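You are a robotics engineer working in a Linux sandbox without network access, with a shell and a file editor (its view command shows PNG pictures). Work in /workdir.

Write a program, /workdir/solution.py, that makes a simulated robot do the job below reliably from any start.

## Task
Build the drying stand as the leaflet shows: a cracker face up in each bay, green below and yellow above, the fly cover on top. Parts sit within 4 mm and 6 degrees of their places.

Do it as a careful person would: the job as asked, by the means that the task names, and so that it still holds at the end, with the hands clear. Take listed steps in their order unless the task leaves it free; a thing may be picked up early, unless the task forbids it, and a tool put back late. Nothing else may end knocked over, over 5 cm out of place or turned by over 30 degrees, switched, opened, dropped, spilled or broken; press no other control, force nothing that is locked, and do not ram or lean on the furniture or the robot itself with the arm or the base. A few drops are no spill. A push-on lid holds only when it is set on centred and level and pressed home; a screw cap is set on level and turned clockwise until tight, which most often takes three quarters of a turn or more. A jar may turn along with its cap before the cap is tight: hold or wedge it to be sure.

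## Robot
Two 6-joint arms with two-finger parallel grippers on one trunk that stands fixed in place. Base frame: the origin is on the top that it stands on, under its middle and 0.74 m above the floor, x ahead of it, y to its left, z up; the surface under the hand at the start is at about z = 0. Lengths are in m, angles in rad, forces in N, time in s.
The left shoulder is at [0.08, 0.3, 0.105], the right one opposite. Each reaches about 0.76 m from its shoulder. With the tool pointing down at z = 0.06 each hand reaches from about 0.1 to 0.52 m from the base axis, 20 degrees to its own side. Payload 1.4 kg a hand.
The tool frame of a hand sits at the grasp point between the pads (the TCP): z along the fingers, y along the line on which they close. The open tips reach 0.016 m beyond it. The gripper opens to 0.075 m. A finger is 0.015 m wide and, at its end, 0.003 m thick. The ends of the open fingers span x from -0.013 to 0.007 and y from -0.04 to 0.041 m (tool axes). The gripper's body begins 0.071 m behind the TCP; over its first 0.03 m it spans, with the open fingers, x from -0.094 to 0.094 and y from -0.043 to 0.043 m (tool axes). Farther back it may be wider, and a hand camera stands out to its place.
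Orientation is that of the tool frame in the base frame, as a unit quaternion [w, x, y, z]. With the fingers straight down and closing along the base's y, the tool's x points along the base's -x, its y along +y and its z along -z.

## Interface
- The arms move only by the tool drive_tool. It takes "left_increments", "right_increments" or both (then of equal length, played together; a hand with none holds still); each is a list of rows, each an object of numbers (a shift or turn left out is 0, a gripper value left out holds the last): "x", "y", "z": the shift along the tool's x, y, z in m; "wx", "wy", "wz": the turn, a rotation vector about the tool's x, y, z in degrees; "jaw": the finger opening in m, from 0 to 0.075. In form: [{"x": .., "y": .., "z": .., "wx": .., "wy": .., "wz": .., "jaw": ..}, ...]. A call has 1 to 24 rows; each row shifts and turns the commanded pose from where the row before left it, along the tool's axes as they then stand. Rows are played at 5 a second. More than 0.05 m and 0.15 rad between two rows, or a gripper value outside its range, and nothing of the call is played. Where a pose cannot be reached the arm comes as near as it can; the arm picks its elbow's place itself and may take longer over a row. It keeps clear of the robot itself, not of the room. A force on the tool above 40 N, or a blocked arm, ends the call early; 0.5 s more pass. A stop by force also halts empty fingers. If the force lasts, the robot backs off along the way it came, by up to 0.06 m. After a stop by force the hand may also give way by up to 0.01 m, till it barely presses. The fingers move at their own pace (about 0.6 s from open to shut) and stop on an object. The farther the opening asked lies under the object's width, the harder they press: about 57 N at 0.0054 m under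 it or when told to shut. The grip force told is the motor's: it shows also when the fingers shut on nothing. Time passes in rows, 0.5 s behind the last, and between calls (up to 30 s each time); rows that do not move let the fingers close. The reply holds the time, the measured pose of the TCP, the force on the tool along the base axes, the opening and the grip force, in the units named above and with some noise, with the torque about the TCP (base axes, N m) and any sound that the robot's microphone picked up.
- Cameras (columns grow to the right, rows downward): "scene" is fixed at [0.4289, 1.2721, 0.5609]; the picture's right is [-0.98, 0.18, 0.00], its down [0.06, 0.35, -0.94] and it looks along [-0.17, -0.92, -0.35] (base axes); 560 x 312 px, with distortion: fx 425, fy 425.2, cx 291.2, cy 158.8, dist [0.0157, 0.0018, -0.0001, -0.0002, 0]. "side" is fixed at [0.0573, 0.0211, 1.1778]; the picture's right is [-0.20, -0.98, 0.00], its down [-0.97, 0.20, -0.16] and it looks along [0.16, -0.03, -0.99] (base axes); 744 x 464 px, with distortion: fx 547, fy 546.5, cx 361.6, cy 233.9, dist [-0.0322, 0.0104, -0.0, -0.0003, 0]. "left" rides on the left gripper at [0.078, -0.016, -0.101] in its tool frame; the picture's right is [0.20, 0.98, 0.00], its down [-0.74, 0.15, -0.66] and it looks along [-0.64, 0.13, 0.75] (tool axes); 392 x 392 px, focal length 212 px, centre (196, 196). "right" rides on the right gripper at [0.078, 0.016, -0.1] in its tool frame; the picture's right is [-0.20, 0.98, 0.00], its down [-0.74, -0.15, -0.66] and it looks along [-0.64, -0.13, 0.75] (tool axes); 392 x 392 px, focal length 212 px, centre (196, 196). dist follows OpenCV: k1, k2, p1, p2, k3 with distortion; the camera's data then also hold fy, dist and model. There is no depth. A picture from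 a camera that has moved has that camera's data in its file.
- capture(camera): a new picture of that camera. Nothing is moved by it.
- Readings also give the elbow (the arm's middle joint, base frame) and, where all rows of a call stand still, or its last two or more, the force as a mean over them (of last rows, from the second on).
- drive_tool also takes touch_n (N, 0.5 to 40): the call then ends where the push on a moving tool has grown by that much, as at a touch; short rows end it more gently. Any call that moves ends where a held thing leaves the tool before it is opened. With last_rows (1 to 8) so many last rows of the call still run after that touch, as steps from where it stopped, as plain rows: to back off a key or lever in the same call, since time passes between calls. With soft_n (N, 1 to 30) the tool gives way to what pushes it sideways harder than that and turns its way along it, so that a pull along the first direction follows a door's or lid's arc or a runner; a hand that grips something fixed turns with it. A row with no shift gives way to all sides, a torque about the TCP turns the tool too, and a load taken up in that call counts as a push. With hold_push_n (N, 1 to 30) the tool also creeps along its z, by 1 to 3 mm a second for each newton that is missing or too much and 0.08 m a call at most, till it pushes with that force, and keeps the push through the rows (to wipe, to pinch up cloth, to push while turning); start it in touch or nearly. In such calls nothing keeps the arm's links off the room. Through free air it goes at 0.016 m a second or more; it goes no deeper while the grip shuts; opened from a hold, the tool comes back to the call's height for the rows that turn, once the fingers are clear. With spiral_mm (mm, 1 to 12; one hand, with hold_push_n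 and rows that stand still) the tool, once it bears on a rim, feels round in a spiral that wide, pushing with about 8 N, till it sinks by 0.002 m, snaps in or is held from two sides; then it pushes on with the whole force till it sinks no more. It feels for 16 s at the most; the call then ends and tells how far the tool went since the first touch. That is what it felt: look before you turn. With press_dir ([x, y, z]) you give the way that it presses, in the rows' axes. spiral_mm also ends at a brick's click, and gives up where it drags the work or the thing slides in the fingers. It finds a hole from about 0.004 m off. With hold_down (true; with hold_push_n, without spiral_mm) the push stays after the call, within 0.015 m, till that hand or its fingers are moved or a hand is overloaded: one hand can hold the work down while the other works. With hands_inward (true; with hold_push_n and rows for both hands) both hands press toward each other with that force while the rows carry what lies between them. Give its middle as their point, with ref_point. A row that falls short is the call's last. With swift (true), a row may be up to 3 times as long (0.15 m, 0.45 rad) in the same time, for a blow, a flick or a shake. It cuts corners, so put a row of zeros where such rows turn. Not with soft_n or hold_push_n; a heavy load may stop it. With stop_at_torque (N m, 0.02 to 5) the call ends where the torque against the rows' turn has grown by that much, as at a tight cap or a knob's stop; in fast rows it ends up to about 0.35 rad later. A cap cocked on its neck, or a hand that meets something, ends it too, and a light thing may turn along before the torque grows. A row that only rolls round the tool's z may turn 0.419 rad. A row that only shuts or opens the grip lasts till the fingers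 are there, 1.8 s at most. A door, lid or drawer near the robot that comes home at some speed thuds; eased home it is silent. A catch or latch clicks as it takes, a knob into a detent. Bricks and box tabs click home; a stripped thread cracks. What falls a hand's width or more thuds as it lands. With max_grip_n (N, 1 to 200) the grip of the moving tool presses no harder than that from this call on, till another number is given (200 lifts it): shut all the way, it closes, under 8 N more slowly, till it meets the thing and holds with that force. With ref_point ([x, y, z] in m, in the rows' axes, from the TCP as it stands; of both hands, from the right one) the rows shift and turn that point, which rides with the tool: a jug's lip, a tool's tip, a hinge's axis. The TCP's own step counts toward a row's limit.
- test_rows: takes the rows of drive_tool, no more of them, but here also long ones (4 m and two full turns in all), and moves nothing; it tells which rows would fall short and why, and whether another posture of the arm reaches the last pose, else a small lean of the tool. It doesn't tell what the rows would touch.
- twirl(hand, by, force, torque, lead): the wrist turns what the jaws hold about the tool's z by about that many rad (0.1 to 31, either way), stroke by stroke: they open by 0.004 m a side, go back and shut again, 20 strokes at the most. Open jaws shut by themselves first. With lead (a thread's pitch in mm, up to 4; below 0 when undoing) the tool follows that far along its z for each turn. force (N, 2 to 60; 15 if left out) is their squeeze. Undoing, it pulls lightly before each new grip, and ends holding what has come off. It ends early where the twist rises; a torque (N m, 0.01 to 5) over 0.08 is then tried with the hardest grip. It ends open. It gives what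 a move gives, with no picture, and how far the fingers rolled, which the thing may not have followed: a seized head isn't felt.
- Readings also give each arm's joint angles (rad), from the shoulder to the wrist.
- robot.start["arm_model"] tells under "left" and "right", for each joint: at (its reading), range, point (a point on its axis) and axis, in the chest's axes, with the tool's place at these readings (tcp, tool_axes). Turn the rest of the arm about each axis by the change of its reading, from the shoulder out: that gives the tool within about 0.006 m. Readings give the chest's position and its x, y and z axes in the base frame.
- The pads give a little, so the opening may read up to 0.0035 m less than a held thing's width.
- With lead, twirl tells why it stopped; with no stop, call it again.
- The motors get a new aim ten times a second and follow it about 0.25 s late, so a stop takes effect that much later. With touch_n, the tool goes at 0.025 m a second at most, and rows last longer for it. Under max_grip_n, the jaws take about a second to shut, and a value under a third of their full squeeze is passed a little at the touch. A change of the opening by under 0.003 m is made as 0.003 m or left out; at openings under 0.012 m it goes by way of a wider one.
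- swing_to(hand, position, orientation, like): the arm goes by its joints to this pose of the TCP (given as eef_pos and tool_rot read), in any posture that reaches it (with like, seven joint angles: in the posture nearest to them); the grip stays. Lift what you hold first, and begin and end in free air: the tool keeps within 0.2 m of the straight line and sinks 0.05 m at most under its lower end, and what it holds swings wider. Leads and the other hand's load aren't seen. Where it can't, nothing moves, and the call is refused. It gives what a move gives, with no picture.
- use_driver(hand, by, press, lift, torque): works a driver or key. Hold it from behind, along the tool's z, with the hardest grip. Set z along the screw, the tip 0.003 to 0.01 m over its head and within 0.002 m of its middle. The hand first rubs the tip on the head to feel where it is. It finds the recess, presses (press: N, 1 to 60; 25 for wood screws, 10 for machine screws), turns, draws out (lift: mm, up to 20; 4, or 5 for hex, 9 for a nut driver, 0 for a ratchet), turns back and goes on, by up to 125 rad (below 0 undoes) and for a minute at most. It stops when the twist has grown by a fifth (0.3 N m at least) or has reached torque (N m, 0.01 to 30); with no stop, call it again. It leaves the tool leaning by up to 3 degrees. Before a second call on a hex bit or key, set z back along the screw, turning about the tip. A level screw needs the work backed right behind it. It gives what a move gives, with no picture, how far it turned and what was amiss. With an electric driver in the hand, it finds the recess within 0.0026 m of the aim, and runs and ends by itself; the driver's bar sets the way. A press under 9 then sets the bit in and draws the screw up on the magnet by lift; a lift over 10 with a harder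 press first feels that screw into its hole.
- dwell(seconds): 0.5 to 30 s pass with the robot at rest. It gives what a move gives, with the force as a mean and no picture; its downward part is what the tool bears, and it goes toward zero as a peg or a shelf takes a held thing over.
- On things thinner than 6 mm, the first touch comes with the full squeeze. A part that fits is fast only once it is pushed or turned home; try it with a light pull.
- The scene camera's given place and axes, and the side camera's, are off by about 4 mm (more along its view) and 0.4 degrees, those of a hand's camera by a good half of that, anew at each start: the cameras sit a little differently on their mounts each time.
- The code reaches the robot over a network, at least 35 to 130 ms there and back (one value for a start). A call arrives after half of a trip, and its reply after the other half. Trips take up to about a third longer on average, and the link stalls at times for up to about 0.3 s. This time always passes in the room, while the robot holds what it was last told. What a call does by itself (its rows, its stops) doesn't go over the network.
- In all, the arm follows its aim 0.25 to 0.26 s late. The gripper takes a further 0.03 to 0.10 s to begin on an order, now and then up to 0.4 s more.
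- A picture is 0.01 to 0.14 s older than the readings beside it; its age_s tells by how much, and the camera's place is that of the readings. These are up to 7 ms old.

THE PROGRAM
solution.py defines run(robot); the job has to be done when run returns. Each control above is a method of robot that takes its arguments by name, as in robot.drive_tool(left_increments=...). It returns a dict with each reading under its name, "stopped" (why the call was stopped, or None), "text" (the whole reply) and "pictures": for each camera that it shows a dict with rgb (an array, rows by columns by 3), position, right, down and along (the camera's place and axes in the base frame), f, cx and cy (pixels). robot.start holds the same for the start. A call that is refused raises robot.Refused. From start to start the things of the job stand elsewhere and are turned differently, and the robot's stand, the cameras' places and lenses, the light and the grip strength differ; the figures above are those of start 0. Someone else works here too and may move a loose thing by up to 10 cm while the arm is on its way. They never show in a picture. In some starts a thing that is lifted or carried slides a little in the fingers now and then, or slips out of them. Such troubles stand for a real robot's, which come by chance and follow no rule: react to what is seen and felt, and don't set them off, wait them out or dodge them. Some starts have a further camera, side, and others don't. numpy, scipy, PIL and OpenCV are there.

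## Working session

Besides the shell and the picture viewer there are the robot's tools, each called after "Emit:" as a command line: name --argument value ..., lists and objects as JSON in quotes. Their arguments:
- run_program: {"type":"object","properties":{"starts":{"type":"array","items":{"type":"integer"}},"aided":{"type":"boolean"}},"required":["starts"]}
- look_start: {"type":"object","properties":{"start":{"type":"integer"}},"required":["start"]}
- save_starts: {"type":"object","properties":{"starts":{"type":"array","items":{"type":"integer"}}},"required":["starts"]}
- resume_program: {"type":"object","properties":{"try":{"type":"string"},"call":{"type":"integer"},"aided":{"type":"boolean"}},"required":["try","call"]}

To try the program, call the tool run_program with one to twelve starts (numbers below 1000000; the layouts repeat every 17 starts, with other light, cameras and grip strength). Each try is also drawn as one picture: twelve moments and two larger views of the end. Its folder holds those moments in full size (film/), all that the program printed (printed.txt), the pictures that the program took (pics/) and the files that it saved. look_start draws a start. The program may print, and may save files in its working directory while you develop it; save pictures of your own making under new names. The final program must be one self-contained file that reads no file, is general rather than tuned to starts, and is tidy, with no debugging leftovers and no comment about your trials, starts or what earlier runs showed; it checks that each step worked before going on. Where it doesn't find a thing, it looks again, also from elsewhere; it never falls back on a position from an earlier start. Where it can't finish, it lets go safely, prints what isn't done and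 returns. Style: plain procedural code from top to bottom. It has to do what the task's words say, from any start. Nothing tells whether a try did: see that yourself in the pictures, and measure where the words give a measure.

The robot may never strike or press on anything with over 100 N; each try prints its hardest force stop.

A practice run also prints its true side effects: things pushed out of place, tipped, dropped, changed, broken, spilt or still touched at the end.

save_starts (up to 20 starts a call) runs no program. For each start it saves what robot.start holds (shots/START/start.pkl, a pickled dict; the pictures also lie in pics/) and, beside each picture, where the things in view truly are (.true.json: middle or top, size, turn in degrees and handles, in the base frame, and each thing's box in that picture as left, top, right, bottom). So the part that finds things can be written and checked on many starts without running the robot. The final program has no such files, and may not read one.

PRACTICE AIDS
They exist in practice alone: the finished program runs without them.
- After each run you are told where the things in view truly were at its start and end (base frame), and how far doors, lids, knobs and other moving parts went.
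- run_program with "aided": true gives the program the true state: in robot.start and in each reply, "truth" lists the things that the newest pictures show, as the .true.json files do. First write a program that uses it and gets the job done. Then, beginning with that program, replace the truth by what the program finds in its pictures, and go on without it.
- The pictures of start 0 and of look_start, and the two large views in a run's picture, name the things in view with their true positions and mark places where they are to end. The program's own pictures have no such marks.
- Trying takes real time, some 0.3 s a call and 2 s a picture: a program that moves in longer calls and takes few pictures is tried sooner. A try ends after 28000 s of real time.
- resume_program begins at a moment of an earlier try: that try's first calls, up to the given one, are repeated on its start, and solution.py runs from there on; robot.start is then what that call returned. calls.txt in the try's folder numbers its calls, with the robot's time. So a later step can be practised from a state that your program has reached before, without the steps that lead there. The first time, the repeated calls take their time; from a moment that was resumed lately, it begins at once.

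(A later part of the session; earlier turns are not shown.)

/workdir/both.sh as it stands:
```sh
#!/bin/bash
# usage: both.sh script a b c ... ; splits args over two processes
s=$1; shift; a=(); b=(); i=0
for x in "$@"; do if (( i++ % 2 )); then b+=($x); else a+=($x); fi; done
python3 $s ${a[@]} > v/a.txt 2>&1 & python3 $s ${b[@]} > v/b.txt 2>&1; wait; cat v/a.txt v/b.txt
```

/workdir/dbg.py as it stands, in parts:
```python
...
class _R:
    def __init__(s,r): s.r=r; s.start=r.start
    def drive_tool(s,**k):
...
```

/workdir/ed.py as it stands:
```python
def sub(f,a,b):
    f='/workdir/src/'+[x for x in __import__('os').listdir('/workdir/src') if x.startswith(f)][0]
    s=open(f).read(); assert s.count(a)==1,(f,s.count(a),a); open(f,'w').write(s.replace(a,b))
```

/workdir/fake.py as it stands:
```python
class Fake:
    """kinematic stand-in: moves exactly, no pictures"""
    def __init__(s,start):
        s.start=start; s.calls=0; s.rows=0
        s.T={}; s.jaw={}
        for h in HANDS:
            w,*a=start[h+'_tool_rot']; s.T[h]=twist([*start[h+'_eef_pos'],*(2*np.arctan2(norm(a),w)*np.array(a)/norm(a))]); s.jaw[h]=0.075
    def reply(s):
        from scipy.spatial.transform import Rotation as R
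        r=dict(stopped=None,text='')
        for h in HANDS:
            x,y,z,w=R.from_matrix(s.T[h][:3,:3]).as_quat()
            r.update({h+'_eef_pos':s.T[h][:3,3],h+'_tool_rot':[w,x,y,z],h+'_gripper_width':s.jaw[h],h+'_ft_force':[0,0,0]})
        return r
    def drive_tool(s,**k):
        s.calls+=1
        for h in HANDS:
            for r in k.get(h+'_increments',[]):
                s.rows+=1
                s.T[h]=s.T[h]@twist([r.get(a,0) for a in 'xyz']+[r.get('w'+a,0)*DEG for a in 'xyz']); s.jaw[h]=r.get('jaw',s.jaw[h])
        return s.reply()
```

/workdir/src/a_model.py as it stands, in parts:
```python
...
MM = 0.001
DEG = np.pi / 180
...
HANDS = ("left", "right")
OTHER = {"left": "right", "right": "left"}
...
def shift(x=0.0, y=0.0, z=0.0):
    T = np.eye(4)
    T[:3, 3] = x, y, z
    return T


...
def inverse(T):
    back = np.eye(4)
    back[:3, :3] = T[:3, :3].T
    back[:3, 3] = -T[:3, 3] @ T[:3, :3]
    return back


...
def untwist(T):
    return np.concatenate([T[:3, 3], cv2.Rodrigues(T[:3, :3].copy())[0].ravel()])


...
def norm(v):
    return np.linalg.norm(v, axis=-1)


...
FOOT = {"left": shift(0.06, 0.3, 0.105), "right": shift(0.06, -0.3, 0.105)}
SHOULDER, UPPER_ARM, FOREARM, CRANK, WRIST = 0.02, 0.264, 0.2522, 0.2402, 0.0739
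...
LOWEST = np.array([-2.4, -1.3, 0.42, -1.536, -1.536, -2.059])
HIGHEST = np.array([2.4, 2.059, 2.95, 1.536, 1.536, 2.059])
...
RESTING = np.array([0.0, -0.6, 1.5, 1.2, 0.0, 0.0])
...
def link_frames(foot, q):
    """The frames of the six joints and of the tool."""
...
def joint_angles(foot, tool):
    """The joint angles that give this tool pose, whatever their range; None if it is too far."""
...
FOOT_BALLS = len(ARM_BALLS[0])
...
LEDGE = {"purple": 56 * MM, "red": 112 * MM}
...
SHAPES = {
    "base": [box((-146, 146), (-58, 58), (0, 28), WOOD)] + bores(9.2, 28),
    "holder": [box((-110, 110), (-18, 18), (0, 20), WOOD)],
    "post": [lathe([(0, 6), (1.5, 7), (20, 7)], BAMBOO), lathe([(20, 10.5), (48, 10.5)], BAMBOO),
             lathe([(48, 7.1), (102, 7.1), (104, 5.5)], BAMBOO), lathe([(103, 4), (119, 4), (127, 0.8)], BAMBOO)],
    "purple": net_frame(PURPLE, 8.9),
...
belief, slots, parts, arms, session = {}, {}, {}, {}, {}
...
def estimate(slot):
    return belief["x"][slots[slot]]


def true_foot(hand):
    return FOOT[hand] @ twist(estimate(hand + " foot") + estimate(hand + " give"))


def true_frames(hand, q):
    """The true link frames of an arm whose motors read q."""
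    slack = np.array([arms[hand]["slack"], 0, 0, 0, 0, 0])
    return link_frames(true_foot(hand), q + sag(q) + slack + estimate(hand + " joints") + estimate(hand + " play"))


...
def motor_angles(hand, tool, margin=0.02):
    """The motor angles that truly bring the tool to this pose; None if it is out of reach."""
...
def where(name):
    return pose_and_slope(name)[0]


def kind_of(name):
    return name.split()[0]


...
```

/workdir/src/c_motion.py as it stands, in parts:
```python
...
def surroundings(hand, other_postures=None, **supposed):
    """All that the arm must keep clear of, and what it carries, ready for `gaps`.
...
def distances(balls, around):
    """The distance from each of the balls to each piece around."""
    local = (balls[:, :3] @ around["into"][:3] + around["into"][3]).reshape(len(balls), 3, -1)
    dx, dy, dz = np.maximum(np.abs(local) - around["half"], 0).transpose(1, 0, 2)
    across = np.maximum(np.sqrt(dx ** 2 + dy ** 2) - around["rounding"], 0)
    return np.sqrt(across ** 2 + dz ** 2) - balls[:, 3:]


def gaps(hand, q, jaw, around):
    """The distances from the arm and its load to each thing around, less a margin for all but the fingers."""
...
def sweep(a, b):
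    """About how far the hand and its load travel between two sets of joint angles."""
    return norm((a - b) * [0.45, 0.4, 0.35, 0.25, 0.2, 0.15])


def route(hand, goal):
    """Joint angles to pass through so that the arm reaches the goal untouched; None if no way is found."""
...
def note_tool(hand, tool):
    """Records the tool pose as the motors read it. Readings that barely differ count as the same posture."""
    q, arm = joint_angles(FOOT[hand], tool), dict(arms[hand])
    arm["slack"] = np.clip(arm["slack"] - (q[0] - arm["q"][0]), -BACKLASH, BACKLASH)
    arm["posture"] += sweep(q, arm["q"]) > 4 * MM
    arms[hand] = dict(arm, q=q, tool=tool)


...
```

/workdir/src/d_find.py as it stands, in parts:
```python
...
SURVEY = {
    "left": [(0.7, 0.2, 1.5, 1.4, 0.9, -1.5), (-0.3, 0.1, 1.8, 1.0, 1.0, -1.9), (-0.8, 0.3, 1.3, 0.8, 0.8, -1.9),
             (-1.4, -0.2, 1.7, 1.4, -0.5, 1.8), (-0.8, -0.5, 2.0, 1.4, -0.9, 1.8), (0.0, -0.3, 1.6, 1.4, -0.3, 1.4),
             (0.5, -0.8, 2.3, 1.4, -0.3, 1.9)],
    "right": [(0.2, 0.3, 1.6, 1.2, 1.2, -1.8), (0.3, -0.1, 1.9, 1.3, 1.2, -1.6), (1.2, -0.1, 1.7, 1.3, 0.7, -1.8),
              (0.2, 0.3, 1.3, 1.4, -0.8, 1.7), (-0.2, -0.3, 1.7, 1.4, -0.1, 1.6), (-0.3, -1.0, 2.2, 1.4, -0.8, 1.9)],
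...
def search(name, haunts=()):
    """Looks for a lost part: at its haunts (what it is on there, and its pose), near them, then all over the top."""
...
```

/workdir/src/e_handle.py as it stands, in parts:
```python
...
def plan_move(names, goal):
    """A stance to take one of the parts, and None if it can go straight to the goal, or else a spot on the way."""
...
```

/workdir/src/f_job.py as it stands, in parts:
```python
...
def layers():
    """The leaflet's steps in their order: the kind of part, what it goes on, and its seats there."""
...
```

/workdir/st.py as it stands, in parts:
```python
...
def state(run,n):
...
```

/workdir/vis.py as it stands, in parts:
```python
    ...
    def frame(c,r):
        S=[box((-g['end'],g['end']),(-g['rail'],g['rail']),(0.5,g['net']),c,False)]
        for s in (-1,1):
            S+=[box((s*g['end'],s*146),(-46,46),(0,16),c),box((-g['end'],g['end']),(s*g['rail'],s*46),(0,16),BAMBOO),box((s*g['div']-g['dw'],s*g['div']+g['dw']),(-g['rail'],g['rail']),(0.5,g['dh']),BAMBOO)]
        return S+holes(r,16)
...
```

View /workdir/runs/016_start62/film.png

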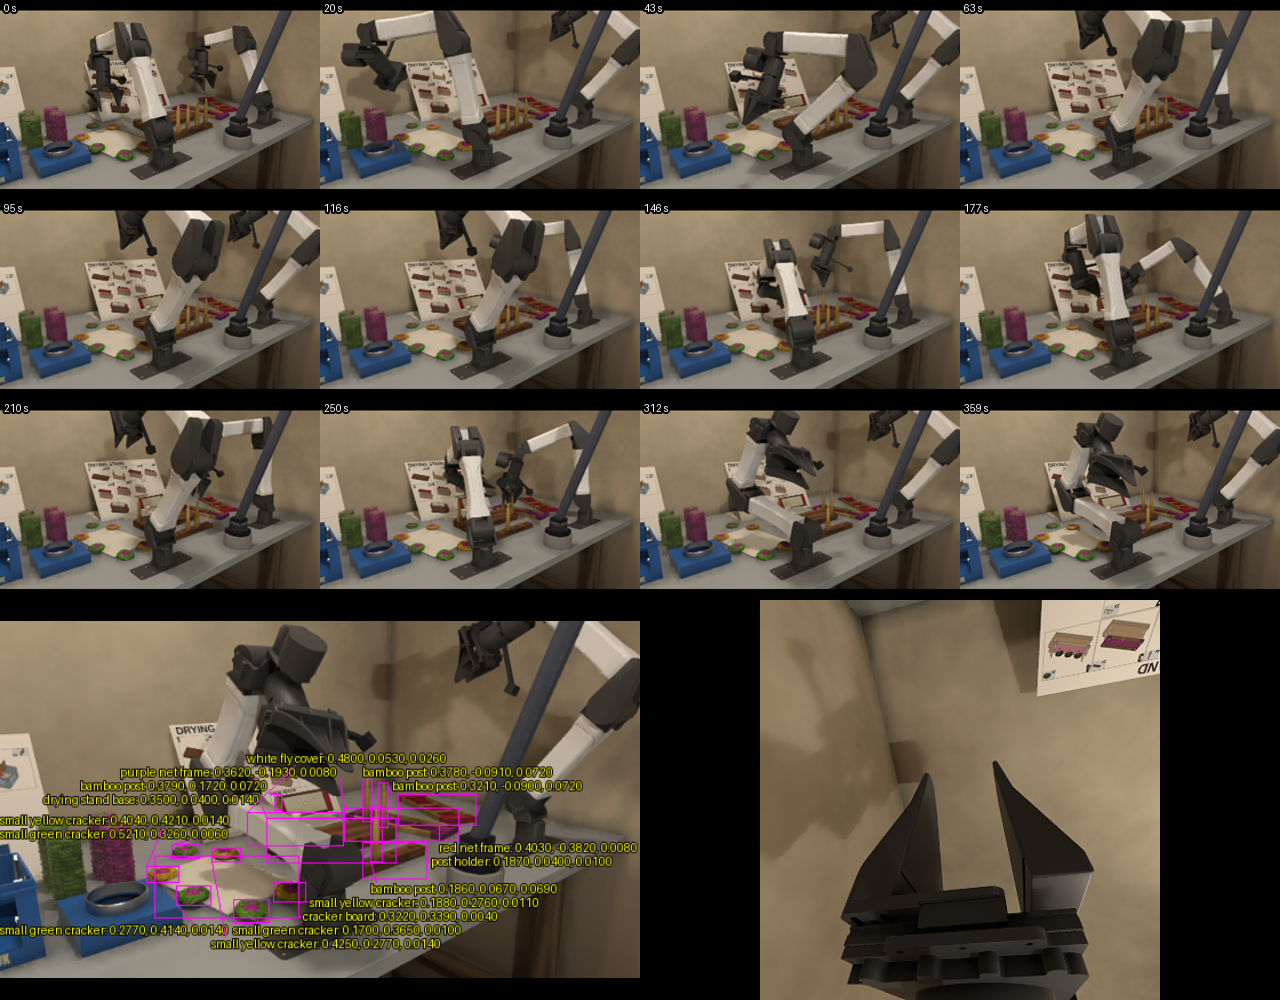

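```bash
cd /workdir && cat > t43.py <<'E'
exec(open('st.py').read())
np.set_printoptions(suppress=True,linewidth=150,precision=2)
def out(q): return (link_frames(np.eye(4),q*[0,1,1,1,1,1])[4])[0,3]
for run,n,names,goal in (('016_start62',70,['post 2'],None),('016_start58',106,['purple'],shift(z=LEDGE['purple']))):
    pic,hand,focus,truth=state(run,n)
    if goal is None: goal=[s for k,o,ss in [next(layers())] for s in ss][-1]
    st,spot=plan_move(names,where('base')@goal)
    h=st['hand']; arms[h]['jaw']=st['jaw']
    w=route(OTHER[h],RESTING); print('other',w); note_tool(OTHER[h],link_frames(FOOT[OTHER[h]],RESTING)[-1])
    g=motor_angles(h,shift(z=st['headroom'])@st['pose']@st['grasp'],-1)
    print('gaps at ends',gaps(h,arms[h]['q'],st['jaw'],surroundings(h)).min(),gaps(h,g,st['jaw'],surroundings(h)).min())
    w=[arms[h]['q']]+route(h,g)
    for a,b in zip(w,w[1:]): print(a,b,'min out %.3f'%min(out(a+(b-a)*s) for s in np.linspace(0,1,30)))
for h in HANDS: print([round(out(np.array(q)),3) for q in SURVEY[h]])
E
python3 t43.py
```

```text
other [array([ 0. , -0.6,  1.5,  1.2,  0. ,  0. ])]
gaps at ends 0.030864570396464223 0.01601824234886794
[-0.36  0.44  1.6   1.02  1.11 -0.56] [-1.26 -0.42  1.61  1.48  0.4   0.1 ] min out 0.153
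[-1.26 -0.42  1.61  1.48  0.4   0.1 ] [-1.71 -1.07  1.83  0.89  0.81  0.01] min out -0.012
[-1.71 -1.07  1.83  0.89  0.81  0.01] [-1.42 -0.06  1.86  1.33 -0.22  1.38] min out -0.012
other [array([ 0. , -0.6,  1.5,  1.2,  0. ,  0. ])]
gaps at ends 0.02711387326378146 0.027497207304925178
[-0.73  0.1   2.49 -0.56  0.91 -1.9 ] [-0.7  -0.    2.28 -0.54  0.87 -1.86] min out 0.292
[-0.7  -0.    2.28 -0.54  0.87 -1.86] [-0.94  0.29  1.94 -0.47  0.27 -1.32] min out 0.317
[-0.94  0.29  1.94 -0.47  0.27 -1.32] [-1.32  1.    0.56  1.29 -0.28 -0.85] min out 0.398
[np.float64(0.326), np.float64(0.315), np.float64(0.395), np.float64(0.225), np.float64(0.151), np.float64(0.194), np.float64(0.088)]
[np.float64(0.352), np.float64(0.249), np.float64(0.258), np.float64(0.355), np.float64(0.198), np.float64(0.043)]
```

```bash
cd /workdir && python3 - <<'E'
from ed import sub
sub('a','''LOWEST = np.array([-2.4, -1.3, 0.42,''','''LOWEST = np.array([-2.4, -1.3, 0.58,''')
sub('a','''    """The joint angles that give this tool pose, whatever their range; None if it is too far."""''','''    """The joint angles that give this tool pose or stretch toward it, whatever their range."""''')
sub('a','''    if abs(cosine) >= 1:
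        return None
    bend = np.arccos(cosine)
    shoulder = np.arctan2(out, up) - np.arctan2(FOREARM * np.sin(bend), UPPER_ARM + FOREARM * cosine)''','''    bend = np.arccos(np.clip(cosine, -1, 1))
    shoulder = np.arctan2(out, up) - np.arctan2(FOREARM * np.sin(bend), UPPER_ARM + FOREARM * np.cos(bend))''')
sub('a','''    q = joint_angles(true_foot(hand), tool)
    if q is None:
        return None
    q = q - estimate(hand + " joints") - estimate(hand + " play")
''','''    q = joint_angles(true_foot(hand), tool) - estimate(hand + " joints") - estimate(hand + " play")
''')
sub('a','''def sag(q):
    """How far each joint gives under the weight of the hand, unseen by its motor."""''','''def wrist_reach(q):
    """How far the wrist is out from the shoulder's upright axis. An arm that crosses it may flip over."""
    return SHOULDER + np.dot([UPPER_ARM, FOREARM, WRIST], np.sin([q[1], q[1] + q[2] - CRANK, q[1] + q[2] + q[3]]))


def sag(q):
    """How far each joint gives under the weight of the hand, unseen by its motor."""''')
sub('c','''    return np.append(distances(balls[FOOT_BALLS:], around).min(0),
                     [to_other.min() - 0.015, 2.5 * (to_itself.min() + 5 * MM), min(to_clutter[FOOT_BALLS:].min(), 1)])''','''    return np.append(distances(balls[FOOT_BALLS:], around).min(0),
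                     [to_other.min() - 0.015, 2.5 * (to_itself.min() + 5 * MM), min(to_clutter[FOOT_BALLS:].min(), 1),
                      wrist_reach(q) - 0.025])''')
sub('c','''def route(hand, goal):''','''def waypoints(hand, start, goal):
    """Joint angles that a way might pass through: right above its ends, then at random, the short ways first."""
    for height, q in product((0.03, 0.07), (goal, start)):
        raised = motor_angles(hand, shift(z=height) @ true_frames(hand, q)[-1], 0.06)
        if raised is not None:
            yield raised
    random, scatter = session["random"], np.outer(np.linspace(0.05, 0.9, 400), (0.6, 0.7, 0.8, 0.7, 0.5, 0.7))
    for _ in range(4):
        batch = start + random.uniform(-0.1, 1.1, (400, 1)) * (goal - start) + random.normal(size=(400, 6)) * scatter
        batch = np.clip(batch, LOWEST + 0.08, HIGHEST - 0.08)
        yield from batch[np.argsort(sweep(batch, start) + sweep(batch, goal))]


def route(hand, goal):''')
sub('c','''    share = session["random"].uniform(-0.1, 1.1, (4, 400, 1))
    scatter = np.outer(np.linspace(0.05, 0.9, 400), (0.6, 0.7, 0.8, 0.7, 0.5, 0.7))
    batches = start + share * (goal - start) + session["random"].normal(size=(4, 400, 6)) * scatter
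    from_start, to_goal = [], []
    for via in (q for batch in np.clip(batches, LOWEST + 0.06, HIGHEST - 0.06)
                for q in batch[np.argsort(sweep(batch, start) + sweep(batch, goal))]):
''','''    from_start, to_goal = [], []
    for via in waypoints(hand, start, goal):
''')
sub('c','''    """Drives the motors through the joint angles, from the pose that they read; False if the arm was stopped."""''','''    """Drives the motors through the joint angles, from the pose that they read; False if the arm does not follow."""''')
sub('c','''        if reply["stopped"]:
            print(f"The {hand} arm was stopped: {reply['stopped']}")
            return False
''','''        miss = untwist(inverse(tools[:first + 25][-1]) @ arms[hand]["tool"])
        if reply["stopped"] or norm(miss[:3]) > 0.025 or norm(miss[3:]) > 7 * DEG:
            print(f"The {hand} arm did not get where it was sent: {reply['stopped'] or 'it fell short'}")
            return False
''')
E
sed -i 's/    def __init__(s,r): s.r=r; s.start=r.start/    def __init__(s,r): s.r=r; s.start=r.start; s.Refused=r.Refused/' dbg.py
python3 t43.py 2>&1 | tail -12; awk '$1>=236 && $1<=275' runs/016_start55/log.txt | cut -c1-175
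```

```text
other [array([ 0. , -0.6,  1.5,  1.2,  0. ,  0. ])]
gaps at ends 0.030864570396464223 0.01601824234886794
[-0.36  0.44  1.6   1.02  1.11 -0.56] [-1.25  0.    1.66  1.25 -0.15  1.18] min out 0.286
[-1.25  0.    1.66  1.25 -0.15  1.18] [-1.42 -0.05  1.73  1.44 -0.22  1.39] min out 0.258
[-1.42 -0.05  1.73  1.44 -0.22  1.39] [-1.42 -0.06  1.86  1.33 -0.22  1.38] min out 0.258
other [array([ 0. , -0.6,  1.5,  1.2,  0. ,  0. ])]
gaps at ends 0.03807047229621006 0.03664641225192233
[ 0.49 -0.34  2.29  1.06  0.11  0.96] [ 0.49 -0.34  2.3   1.06  0.11  0.96] min out 0.189
[np.float64(0.326), np.float64(0.315), np.float64(0.395), np.float64(0.225), np.float64(0.151), np.float64(0.194), np.float64(0.088)]
[np.float64(0.352), np.float64(0.249), np.float64(0.258), np.float64(0.355), np.float64(0.198), np.float64(0.043)]
236 t338 exam 94r purple 241/0.77 d(0.0,0.0,0.0) r(0.0,0.0,0.0) truth[0.289, -0.282, 0.008] err(-2.2,0.8,0.0) tilt 0.0/0 yaw0.2
237 t339   glide r by (0.1,0.2,-13.7) err (-0.6,-0.1,-0.2) (-0.03,0.08,-0.22) F (0,-1,1) jaw 26.1 
238 t339 exam 95r purple 232/0.86 d(0.0,0.1,0.0) r(0.0,0.0,-0.1) truth[0.289, -0.282, 0.008] err(-2.1,0.8,0.0) tilt 0.0/0 yaw0.2
239 t341 << set_jaw r 0 -> 40.0/0N 7.2/46N cpu0.0
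240 t342   glide r by (0.0,0.0,12.0) err (-3.6,0.6,-4.7) (0.16,0.68,0.15) F (-0,0,-1) jaw 7.2 
241 t345   glide r by (0.0,0.0,40.8) err (-0.0,-0.1,-0.3) (-0.00,-0.01,-0.13) F (-3,0,-3) jaw 7.2 
242 t345 exam 96r purple 194/0.95 d(0.1,0.6,-0.9) r(-0.2,-0.0,-0.1) truth[0.285, -0.281, 0.055] err(-2.0,0.4,-0.1) tilt 0.7/1 yaw-0.9
242 t345 << take purple right lean-15 jaw26 room45 q(-0.1,-0.2,2.4,0.7,-0.0,0.0) wary1 -> True cpu0.8
242 t345 >> leave purple right on base (338,-47,56)
242 t345 << leaving_stance  -> purple right jaw26 room85 cost0.9 q(0.6,0.5,1.4,1.1,-0.3,-0.9) cpu0.0
245 t354 << travel r(0.6,0.5,1.0,1.5,-0.3,-0.9) -> True cpu0.4
247 t359 << travel l(-1.1,-0.4,2.1,0.5,-0.3,-1.9) -> True cpu0.0
247 t359 << go_to_view left -> True cpu0.5
249 t359 exam 97l 98r purple 254/0.95 212/0.95 d(0.3,0.1,-7.8) r(-1.1,-1.8,-0.1) truth[0.345, -0.046, 0.143] err(0.1,0.5,-0.3) tilt 2.4/3 yaw-1.0 JUMP
250 t361   glide r by (0.9,-4.6,10.6) err (-1.0,4.3,-10.7) (-0.63,-2.31,1.06) F (1,0,-1) jaw 7.0 FAILED
251 t362   glide r by (0.0,0.0,1.2) err (0.0,0.0,-1.2) (0.00,0.00,0.00) F (0,0,-1) jaw 7.0 
253 t362 exam 99l 100r purple 253/0.96 211/0.94 d(0.2,0.1,0.2) r(-0.0,-0.3,0.0) truth[0.345, -0.046, 0.143] err(0.2,0.4,-0.2) tilt 2.7/3 yaw-1.0
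254 t363   glide r by (0.9,-4.4,10.3) err (-0.9,4.4,-10.3) (-0.66,-2.61,1.08) F (0,-0,-2) jaw 7.0 FAILED
255 t364   glide r by (0.0,0.0,1.2) err (0.2,-0.0,-1.0) (-0.18,0.16,-0.08) F (-1,-2,-2) jaw 7.0 
255 t364 << leave purple right on base (338,-47,56) -> False cpu2.1
255 t364 >> leave purple right on base (338,-47,56)
255 t364 << leaving_stance  -> purple right jaw26 room75 cost2.3 q(0.6,0.5,1.3,1.2,-0.3,-0.9) cpu0.0
257 t369 << travel l(0.0,-0.6,1.5,1.2,0.0,0.0) -> True cpu0.0
258 t370 << travel r(0.6,0.6,0.9,1.5,-0.3,-0.9) -> True cpu0.0
260 t376 << travel l(-1.5,-0.1,2.3,0.5,-0.9,2.0) -> True cpu0.0
260 t376 << go_to_view left -> True cpu0.5
262 t376 exam 101l 102r purple 380/0.97 211/0.94 d(-0.8,0.3,0.1) r(0.0,-0.1,0.0) truth[0.347, -0.051, 0.14] err(-0.8,0.6,-0.4) tilt 0.9/1 yaw-0.0
263 t378   glide r by (-0.9,1.2,14.8) err (0.0,-0.5,-8.4) (-0.20,-0.29,-0.09) F (-2,-1,-3) jaw 7.0 FAILED
264 t379   glide r by (0.0,0.0,-4.5) err (0.5,0.1,0.1) (-0.26,0.24,-0.07) F (0,1,0) jaw 7.0 
266 t379 exam 103l 104r purple 383/0.97 211/0.96 d(-0.1,-0.2,-0.4) r(0.1,-0.1,0.1) truth[0.346, -0.05, 0.142] err(-0.5,0.4,-0.2) tilt 0.4/0 yaw-0.1
267 t381   glide r by (-0.5,0.5,13.1) err (1.0,0.7,-6.7) (0.13,-0.45,0.09) F (-6,-4,-6) jaw 7.0 FAILED
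268 t382   glide r by (0.0,0.0,-6.3) err (-0.3,-0.9,-1.8) (-0.67,0.65,-0.20) F (2,2,-0) jaw 7.0 
268 t382 << leave purple right on base (338,-47,56) -> False cpu1.7
268 t382 >> leave purple right on None (282,-279,0)
268 t382 << leaving_stance  -> purple right jaw26 room45 cost0.4 q(-0.2,-0.2,2.4,0.7,-0.1,0.0) cpu0.0
270 t388 << travel l(0.0,-0.6,1.5,1.2,0.0,0.0) -> True cpu0.0
274 t401 << travel r(-0.2,-0.3,2.3,0.9,-0.1,0.0) -> True cpu1.4
275 t406 << travel l(-1.3,0.4,1.3,0.6,-0.1,1.1) -> True cpu0.0
275 t406 << go_to_view left -> True cpu0.4
```

```bash
cd /workdir && awk '$1>=689 && $1<=728' runs/016_start53/log.txt | cut -c1-175 | grep -v travel
```

```text
689 t992 << set_jaw r 48 -> 61.6/0N 47.6/0N cpu0.0
691 t997 exam 259r cover 108/0.98 d(0.1,-0.7,0.0) r(0.0,0.0,0.1) truth[0.431, -0.195, 0.026] err(0.4,-0.7,0.0) tilt 0.0/0 yaw-0.3
692 t999   glide r by (4.0,-2.3,-23.5) err (-0.4,2.6,2.3) (0.32,0.23,-0.06) F (-1,0,1) jaw 47.6 
693 t999 exam 260r cover 110/1.00 d(-0.1,0.1,0.0) r(0.0,0.0,0.0) truth[0.431, -0.195, 0.026] err(0.4,-0.6,0.0) tilt 0.0/0 yaw-0.3
694 t1000   glide r by (0.3,-2.7,-28.6) err (0.7,0.8,0.3) (0.40,0.11,-0.13) F (0,-0,0) jaw 47.6 
695 t1000 exam 261r cover 116/0.99 d(-0.0,0.0,0.0) r(0.0,0.0,0.1) truth[0.431, -0.195, 0.026] err(0.4,-0.6,0.0) tilt 0.0/0 yaw-0.2 low red 16/0.31
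696 t1002   glide r by (-1.2,-1.0,-14.3) err (-0.1,0.1,1.2) (0.24,0.16,0.15) F (0,-0,0) jaw 47.6 
697 t1002 exam 262r cover 106/0.98 d(-0.0,-0.0,0.0) r(0.0,0.0,0.0) truth[0.431, -0.195, 0.026] err(0.3,-0.6,0.0) tilt 0.0/0 yaw-0.2
698 t1004 << set_jaw r 0 -> 61.6/0N 22.9/23N cpu0.0
699 t1006   glide r by (0.0,0.0,12.0) err (-2.8,-0.2,-7.3) (-0.10,0.85,-0.10) F (0,1,-2) jaw 22.9 
700 t1008   glide r by (0.0,0.0,64.3) err (0.9,-0.2,0.1) (0.01,0.14,0.03) F (0,-0,-2) jaw 22.9 
701 t1008 exam 263r cover 123/0.94 d(-0.0,1.8,1.1) r(0.0,0.3,0.0) truth[0.429, -0.195, 0.094] err(-0.1,0.8,2.1) tilt 1.3/1 yaw-0.2
701 t1008 << take cover right lean30 jaw48 room65 q(-0.0,0.3,1.9,0.8,-0.5,1.8) wary1 -> True cpu1.2
701 t1008 >> leave cover right on red (296,-187,128)
701 t1008 << leaving_stance  -> cover right jaw48 room45 cost1.1 q(-0.0,-0.3,2.1,1.3,-0.5,1.7) cpu0.0
704 t1018 << go_to_view left -> True cpu0.5
706 t1018 exam 264l 265r cover 135/0.75 99/0.66 d(-0.9,-2.8,-1.9) r(-0.9,-1.0,-0.1) truth[0.291, -0.191, 0.202] err(-1.2,-1.0,-0.8) tilt 1.6/1 yaw0.2 JUMP
707 t1023   glide r by (-2.3,1.1,-31.6) err (-3.1,0.4,-0.9) (-0.13,0.33,0.42) F (1,0,-0) jaw 22.9 
708 t1024   glide r by (3.1,-0.4,0.9) err (-0.8,-0.3,-2.8) (-0.08,0.59,0.07) F (2,0,-0) jaw 22.9 
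709 t1025   glide r by (0.8,0.3,2.8) err (0.6,-0.8,-1.4) (-0.31,-0.07,0.03) F (0,0,-2) jaw 22.9 
710 t1026   glide r by (-0.6,0.8,1.4) err (0.6,0.0,0.9) (0.07,-0.36,0.02) F (-0,0,-2) jaw 22.9 
711 t1027   glide r by (-0.6,-0.0,-0.9) err (-0.1,0.3,1.5) (0.19,-0.12,0.07) F (0,-1,-2) jaw 22.9 
713 t1027 exam 266l 267r cover 159/0.71 108/0.20 d(0.4,1.1,0.6) r(0.3,-0.2,0.0) truth[0.288, -0.189, 0.172] err(-1.2,-0.3,-0.4) tilt 0.6/1 yaw0.1 low red 19/0.00,cover 108/0.2
714 t1031   glide r by (-0.0,-1.2,-10.0) err (-1.2,1.0,2.8) (0.42,0.09,0.10) F (1,-0,-1) jaw 22.9 
715 t1032   glide r by (1.2,-1.0,-2.8) err (-0.3,-0.2,1.2) (0.14,-0.15,0.13) F (1,0,-1) jaw 22.9 
717 t1032 exam 268l 269r cover 165/0.78 115/0.23 d(0.0,0.2,0.7) r(0.2,-0.3,-0.2) truth[0.287, -0.191, 0.163] err(-0.8,0.3,0.5) tilt 0.4/1 yaw-0.1 low cover 115/0.23
718 t1035   glide r by (0.7,0.2,-9.4) err (2.0,-0.9,1.4) (-0.03,-0.62,-0.16) F (-1,0,1) jaw 22.9 
719 t1036   glide r by (-2.0,0.9,-1.4) err (1.9,-0.1,0.9) (0.03,-0.74,-0.02) F (-0,0,1) jaw 22.9 
720 t1037   glide r by (-1.9,0.1,-0.9) err (1.8,0.0,1.0) (0.03,-0.74,-0.02) F (-1,-0,2) jaw 22.9 
721 t1038   glide r by (-1.8,-0.0,-1.0) err (1.7,0.3,1.0) (0.13,-0.52,0.08) F (-1,0,2) jaw 22.9 
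723 t1038 exam 270l 271r cover 143/0.79 119/0.95 d(0.9,-0.9,0.3) r(-0.3,-0.1,-0.1) truth[0.29, -0.191, 0.155] err(-0.8,-0.4,0.4) tilt 0.3/1 yaw0.0
724 t1041 << set_jaw r 48 -> 61.6/0N 48.1/0N cpu0.0
725 t1043   glide r by (0.0,0.0,12.0) err (-3.0,1.2,-3.2) (0.10,1.05,-0.25) F (-0,-0,-1) jaw 48.1 
726 t1045   glide r by (0.0,0.0,38.5) err (0.1,1.2,-0.7) (-0.09,-0.10,0.13) F (-1,-1,-4) jaw 48.1 
728 t1045 exam 272l 273r cover 146/0.77 115/0.98 d(-0.1,-0.3,-0.1) r(-0.6,-0.4,0.3) truth[0.29, -0.191, 0.154] err(-1.0,-0.5,-0.5) tilt 0.7/0 yaw0.3
728 t1045 << leave cover right on red (296,-187,128) -> True cpu11.4
728 t1045 in_place cover (-1.3,-2.7,-0.1) (-0.7,0.7) doubt0 truth[0.29, -0.191, 0.154] err(-1.0,-0.5,-0.5) tilt 0.7/0 yaw0.3 OFF
728 t1045 << plan_move  -> ('cover right jaw48 room45 cost0.7 q(0.5,-0.2,1.8,1.2,-0.0,-0.2)', False) cpu0.2
728 t1045 >> take cover right lean-22 jaw48 room45 q(0.5,-0.2,1.8,1.2,-0.0,-0.2) wary1
```

```bash
cd /workdir && cat > t44.py <<'E'
import glob,re,numpy as np,sys
fin=[];pairs=[]
for f in sum([glob.glob(f'runs/{p}_*/log.txt') for p in sys.argv[1:]],[]):
    kind=None; last=None; prev=None
    for l in open(f):
        m=re.search(r'>> leave (\w+)',l)
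        if m: kind=m[1]
        if '<< leave' in l: kind=None
        m=re.search(r'glide . by \((.*?)\) err \((.*?)\)',l)
        if m:
            by,err=[np.array(eval(x)) for x in m.groups()]; last=err
            if prev is not None and np.linalg.norm(by)<6 and kind: pairs.append((np.hypot(*by[:2]),-(err[:2]@by[:2])/max(by[:2]@by[:2],1e-6),np.hypot(*err[:2]),prev))
            prev=(-(err[:2]@by[:2])/max(by[:2]@by[:2],1e-6)) if np.linalg.norm(by)<6 else -9
        else: prev=None
        if 'set_jaw' in l and kind in('green','yellow','cover'): fin.append((kind=='cover',np.hypot(*last[:2])))
fin=np.array(fin); P=np.array(pairs)
for c in (0,1): r=fin[fin[:,0]==c,1]; print('cover' if c else 'cracker',len(r),np.percentile(r,[50,75,90,97,100]).round(1))
for a,b in((0.8,1.2),(1.2,1.8),(1.8,2.5),(2.5,6)):
    s=P[(P[:,0]>=a)&(P[:,0]<b)]; print(a,b,len(s),'left share pct',np.percentile(s[:,1],[10,25,50,75,90]).round(2))
s=P[(P[:,3]>0.6)&(P[:,0]>0.8)]; print('after stall',len(s),np.percentile(s[:,1],[10,25,50,75,90]).round(2))
E
python3 t44.py 015 016; python3 t40.py 016 | tail -5
```

```text
cracker 137 [0.5 0.6 0.8 1.1 1.5]
cover 24 [0.6 0.8 1.2 2.  2.5]
0.8 1.2 810 left share pct [-0.5   0.    0.44  0.84  1.04]
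1.2 1.8 484 left share pct [-0.26 -0.    0.36  0.66  0.9 ]
1.8 2.5 124 left share pct [-0.15  0.09  0.31  0.61  0.82]
2.5 6 35 left share pct [-0.17  0.02  0.22  0.42  0.48]
after stall 438 [-0.3   0.02  0.39  0.7   0.95]
purple 10 mean [-0.21  0.3 ] sd [0.6  0.64] top [1.  1.  1.  1.  1.  1.4]
red 10 mean [-0.09 -0.19] sd [0.53 0.75] top [1.  1.  1.  1.  1.4 1.4]
green 31 mean [0.25 0.89] sd [1.   2.31] top [ 1.9  2.   2.   2.2  2.6 13.1]
yellow 30 mean [-0.06  0.56] sd [0.69 0.74] top [1.4 1.4 1.4 1.7 1.9 2.8]
cover 10 mean [0.31 0.61] sd [0.77 0.5 ] top [1.  1.  1.4 1.4 1.4 2.2]
```

```bash
cd /workdir && python3 - <<'E'
from ed import sub
sub('c','''    """Small balls along the edges of a part, in its own frame."""
    points = np.concatenate([piece["edges"][:, :3] for piece in SHAPES[kind_of(name)]])
''','''    """Small balls along the edges of a part and under them, in its own frame."""
    points = np.concatenate([piece["edges"][:, :3] for piece in SHAPES[kind_of(name)]])
    points = np.concatenate([points * [1, 1, 0], points])
''')
E
time timeout 570 ./both.sh t10.py 0 18 19 37 21 22 23 24 25 26 27 28 29 30 31 32 33 > v/dry2.txt 2>&1; grep -E "==|False|NO |noroute|noview|RELAY|Error|Trace|purple|red " v/dry2.txt | cut -c1-200 | paste -s -d' ' | sed 's/==/\n==/g'
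```

```text
== 0  purple r l-22 j26 h55 c1.8 > j26 h105 c1.4; [purple True 2s]  red r l-30 j26 h45 c1.2 > j26 h45 c0.7; [red True 1s] 
== 19  purple r l-15 j26 h45 c1.1 > j26 h105 c0.9; [purple True 2s]  red r l-15 j26 h45 c1.1 > j26 h45 c0.9; [red True 2s] 
== 21  purple r l-15 j26 h45 c1.1 > j26 h85 c0.9; [purple True 3s]  red r l-15 j26 h45 c1.1 > j26 h45 c0.8; [red True 2s] 
== 23  purple r l-15 j26 h45 c1.1 > j26 h105 c0.8; [purple True 2s]  red r l-22 j26 h45 c1.1 > j26 h45 c0.8; [red True 3s] 
== 25  purple r l-7 j26 h45 c1.1 RELAY [ 0.154 -0.153] > j26 h45 c1.2; purple l l-15 j26 h45 c1.3 > j26 h105 c0.9; [purple True 4s]  red r l-22 j26 h45 c1.1 > j26 h45 c0.8; [red True 2s] 
== 27  purple l l-15 j26 h45 c1.3 > j26 h105 c0.9; [purple True 2s]  red r l-38 j26 h45 c1.3 > j26 h45 c1.1; [red True 2s] 
== 29  purple r l-15 j26 h45 c1.1 RELAY [ 0.376 -0.277] > j26 h45 c1.0; purple r l15 j26 h35 c1.9 > j26 h95 c1.9; [purple True 4s]  red r l-22 j26 h45 c1.1 > j26 h45 c0.8; [red True 2s] 
== 31  purple r l-15 j26 h45 c1.1 > j26 h105 c0.8; [purple True 2s]  red r l-22 j26 h45 c1.1 > j26 h45 c0.8; [red True 2s] 
== 33  purple r l-7 j26 h45 c1.1 RELAY [ 0.194 -0.133] > j26 h45 c1.1; purple l l-15 j26 h45 c1.7 > j26 h105 c0.8; [purple True 4s]  red r l-22 j26 h45 c1.1 > j26 h45 c0.8; [red True 2s] 
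== 18  purple r l-15 j26 h45 c1.1 > j26 h85 c0.9; [purple True 2s]  red r l-15 j26 h45 c1.1 > j26 h45 c0.8; [red True 2s] 
== 37  purple r l-15 j26 h45 c1.1 > j26 h105 c0.9; [purple True 2s]  green 0 r l-38 j75 h45 c1.0 > j62 h45 c2.2; green 1 l l-38 j75 h45 c1.6 > j62 h45 c1.8; green 2 l l-52 j75 h55 c1.4 > j62 h45 c3.4; (noview r) [green True 7s]  red r l-15 j26 h45 c1.1 > j26 h45 c0.8; [red True 2s] 
== 22  purple r l7 j26 h45 c1.2 > j26 h105 c1.2; [purple True 3s]  red r l-15 j26 h45 c1.1 > j26 h45 c0.8; [red True 2s] 
== 24  purple r l-15 j26 h45 c1.1 RELAY [ 0.33  -0.198] > j26 h45 c1.0; purple r l-15 j26 h55 c1.6 > j26 h105 c0.8; [purple True 3s]  red r l-22 j26 h45 c1.1 > j26 h45 c0.8; [red True 2s] 
== 26  purple r l-15 j26 h55 c1.5 > j26 h105 c0.8; [purple True 2s]  red r l-15 j26 h45 c1.1 > j26 h45 c0.8; [red True 2s] 
== 28  purple r l-15 j26 h45 c1.1 RELAY [ 0.337 -0.212] > j26 h45 c1.1; purple r l-22 j26 h55 c1.3 > j26 h105 c1.4; [purple True 3s]  red r l-22 j26 h45 c1.1 > j26 h45 c0.8; [red True 2s] 
== 30  purple l l-22 j26 h45 c1.6 > j26 h105 c1.4; [purple True 3s]  red r l-30 j26 h65 c1.3 > j26 h45 c0.7; [red True 4s] 
== 32  purple r l-15 j26 h45 c1.1 > j26 h105 c0.9; [purple True 2s]  red r l-15 j26 h45 c1.1 > j26 h45 c0.8; [red True 2s]
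real	4m37.307s
user	8m36.197s
sys	0m2.467s
```

```bash
cd /workdir && ls && wc -l src/*.py && grep -nE '^.{121,}$' src/*.py; cat mk.py; cat ed.py
```

```text
ba.pkl
ba.py
both.sh
cal.py
cal0.pkl
col.py
dbg.py
e1.py
e2.py
e3.py
e4.py
e5.py
ed.py
fake.py
kd.pkl
ke.py
ke2.py
ke3.py
keep_solution.py
kin.py
lib.py
m2.py
mk.py
mont.py
off.py
pics
probe_self.py
runs
shots
solution.py
src
src_bak1
src_bak2
src_bak3
src_bak4
st.py
start0
sv.py
t1.py
t10.py
t11.py
t12.py
t13.py
t14.py
t15.py
t16.py
t17.py
t18.py
t19.py
t2.py
t20.py
t21.py
t22.py
t23.py
t24.py
t25.py
t26.py
t27.py
t28.py
t29.py
t3.pkl
t3.py
t30.py
t31.py
t32.py
t33.py
t34.py
t35.py
t36.py
t37.py
t38.py
t39.py
t4.py
t40.py
t41.py
t42.py
t43.py
t44.py
t5.py
t6.py
t7.py
t8.py
t9.py
tr.py
v
vis.py
zoom.py
  386 src/a_model.py
  372 src/b_vision.py
  253 src/c_motion.py
  185 src/d_find.py
  281 src/e_handle.py
  125 src/f_job.py
 1602 total
import sys,glob
src=''.join(open(f).read() for f in sorted(glob.glob('src/*.py')))
for extra in sys.argv[1:]:
    src+='\n\n'+open(extra).read()
open('solution.py','w').write(src)
def sub(f,a,b):
    f='/workdir/src/'+[x for x in __import__('os').listdir('/workdir/src') if x.startswith(f)][0]
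    s=open(f).read(); assert s.count(a)==1,(f,s.count(a),a); open(f,'w').write(s.replace(a,b))
```

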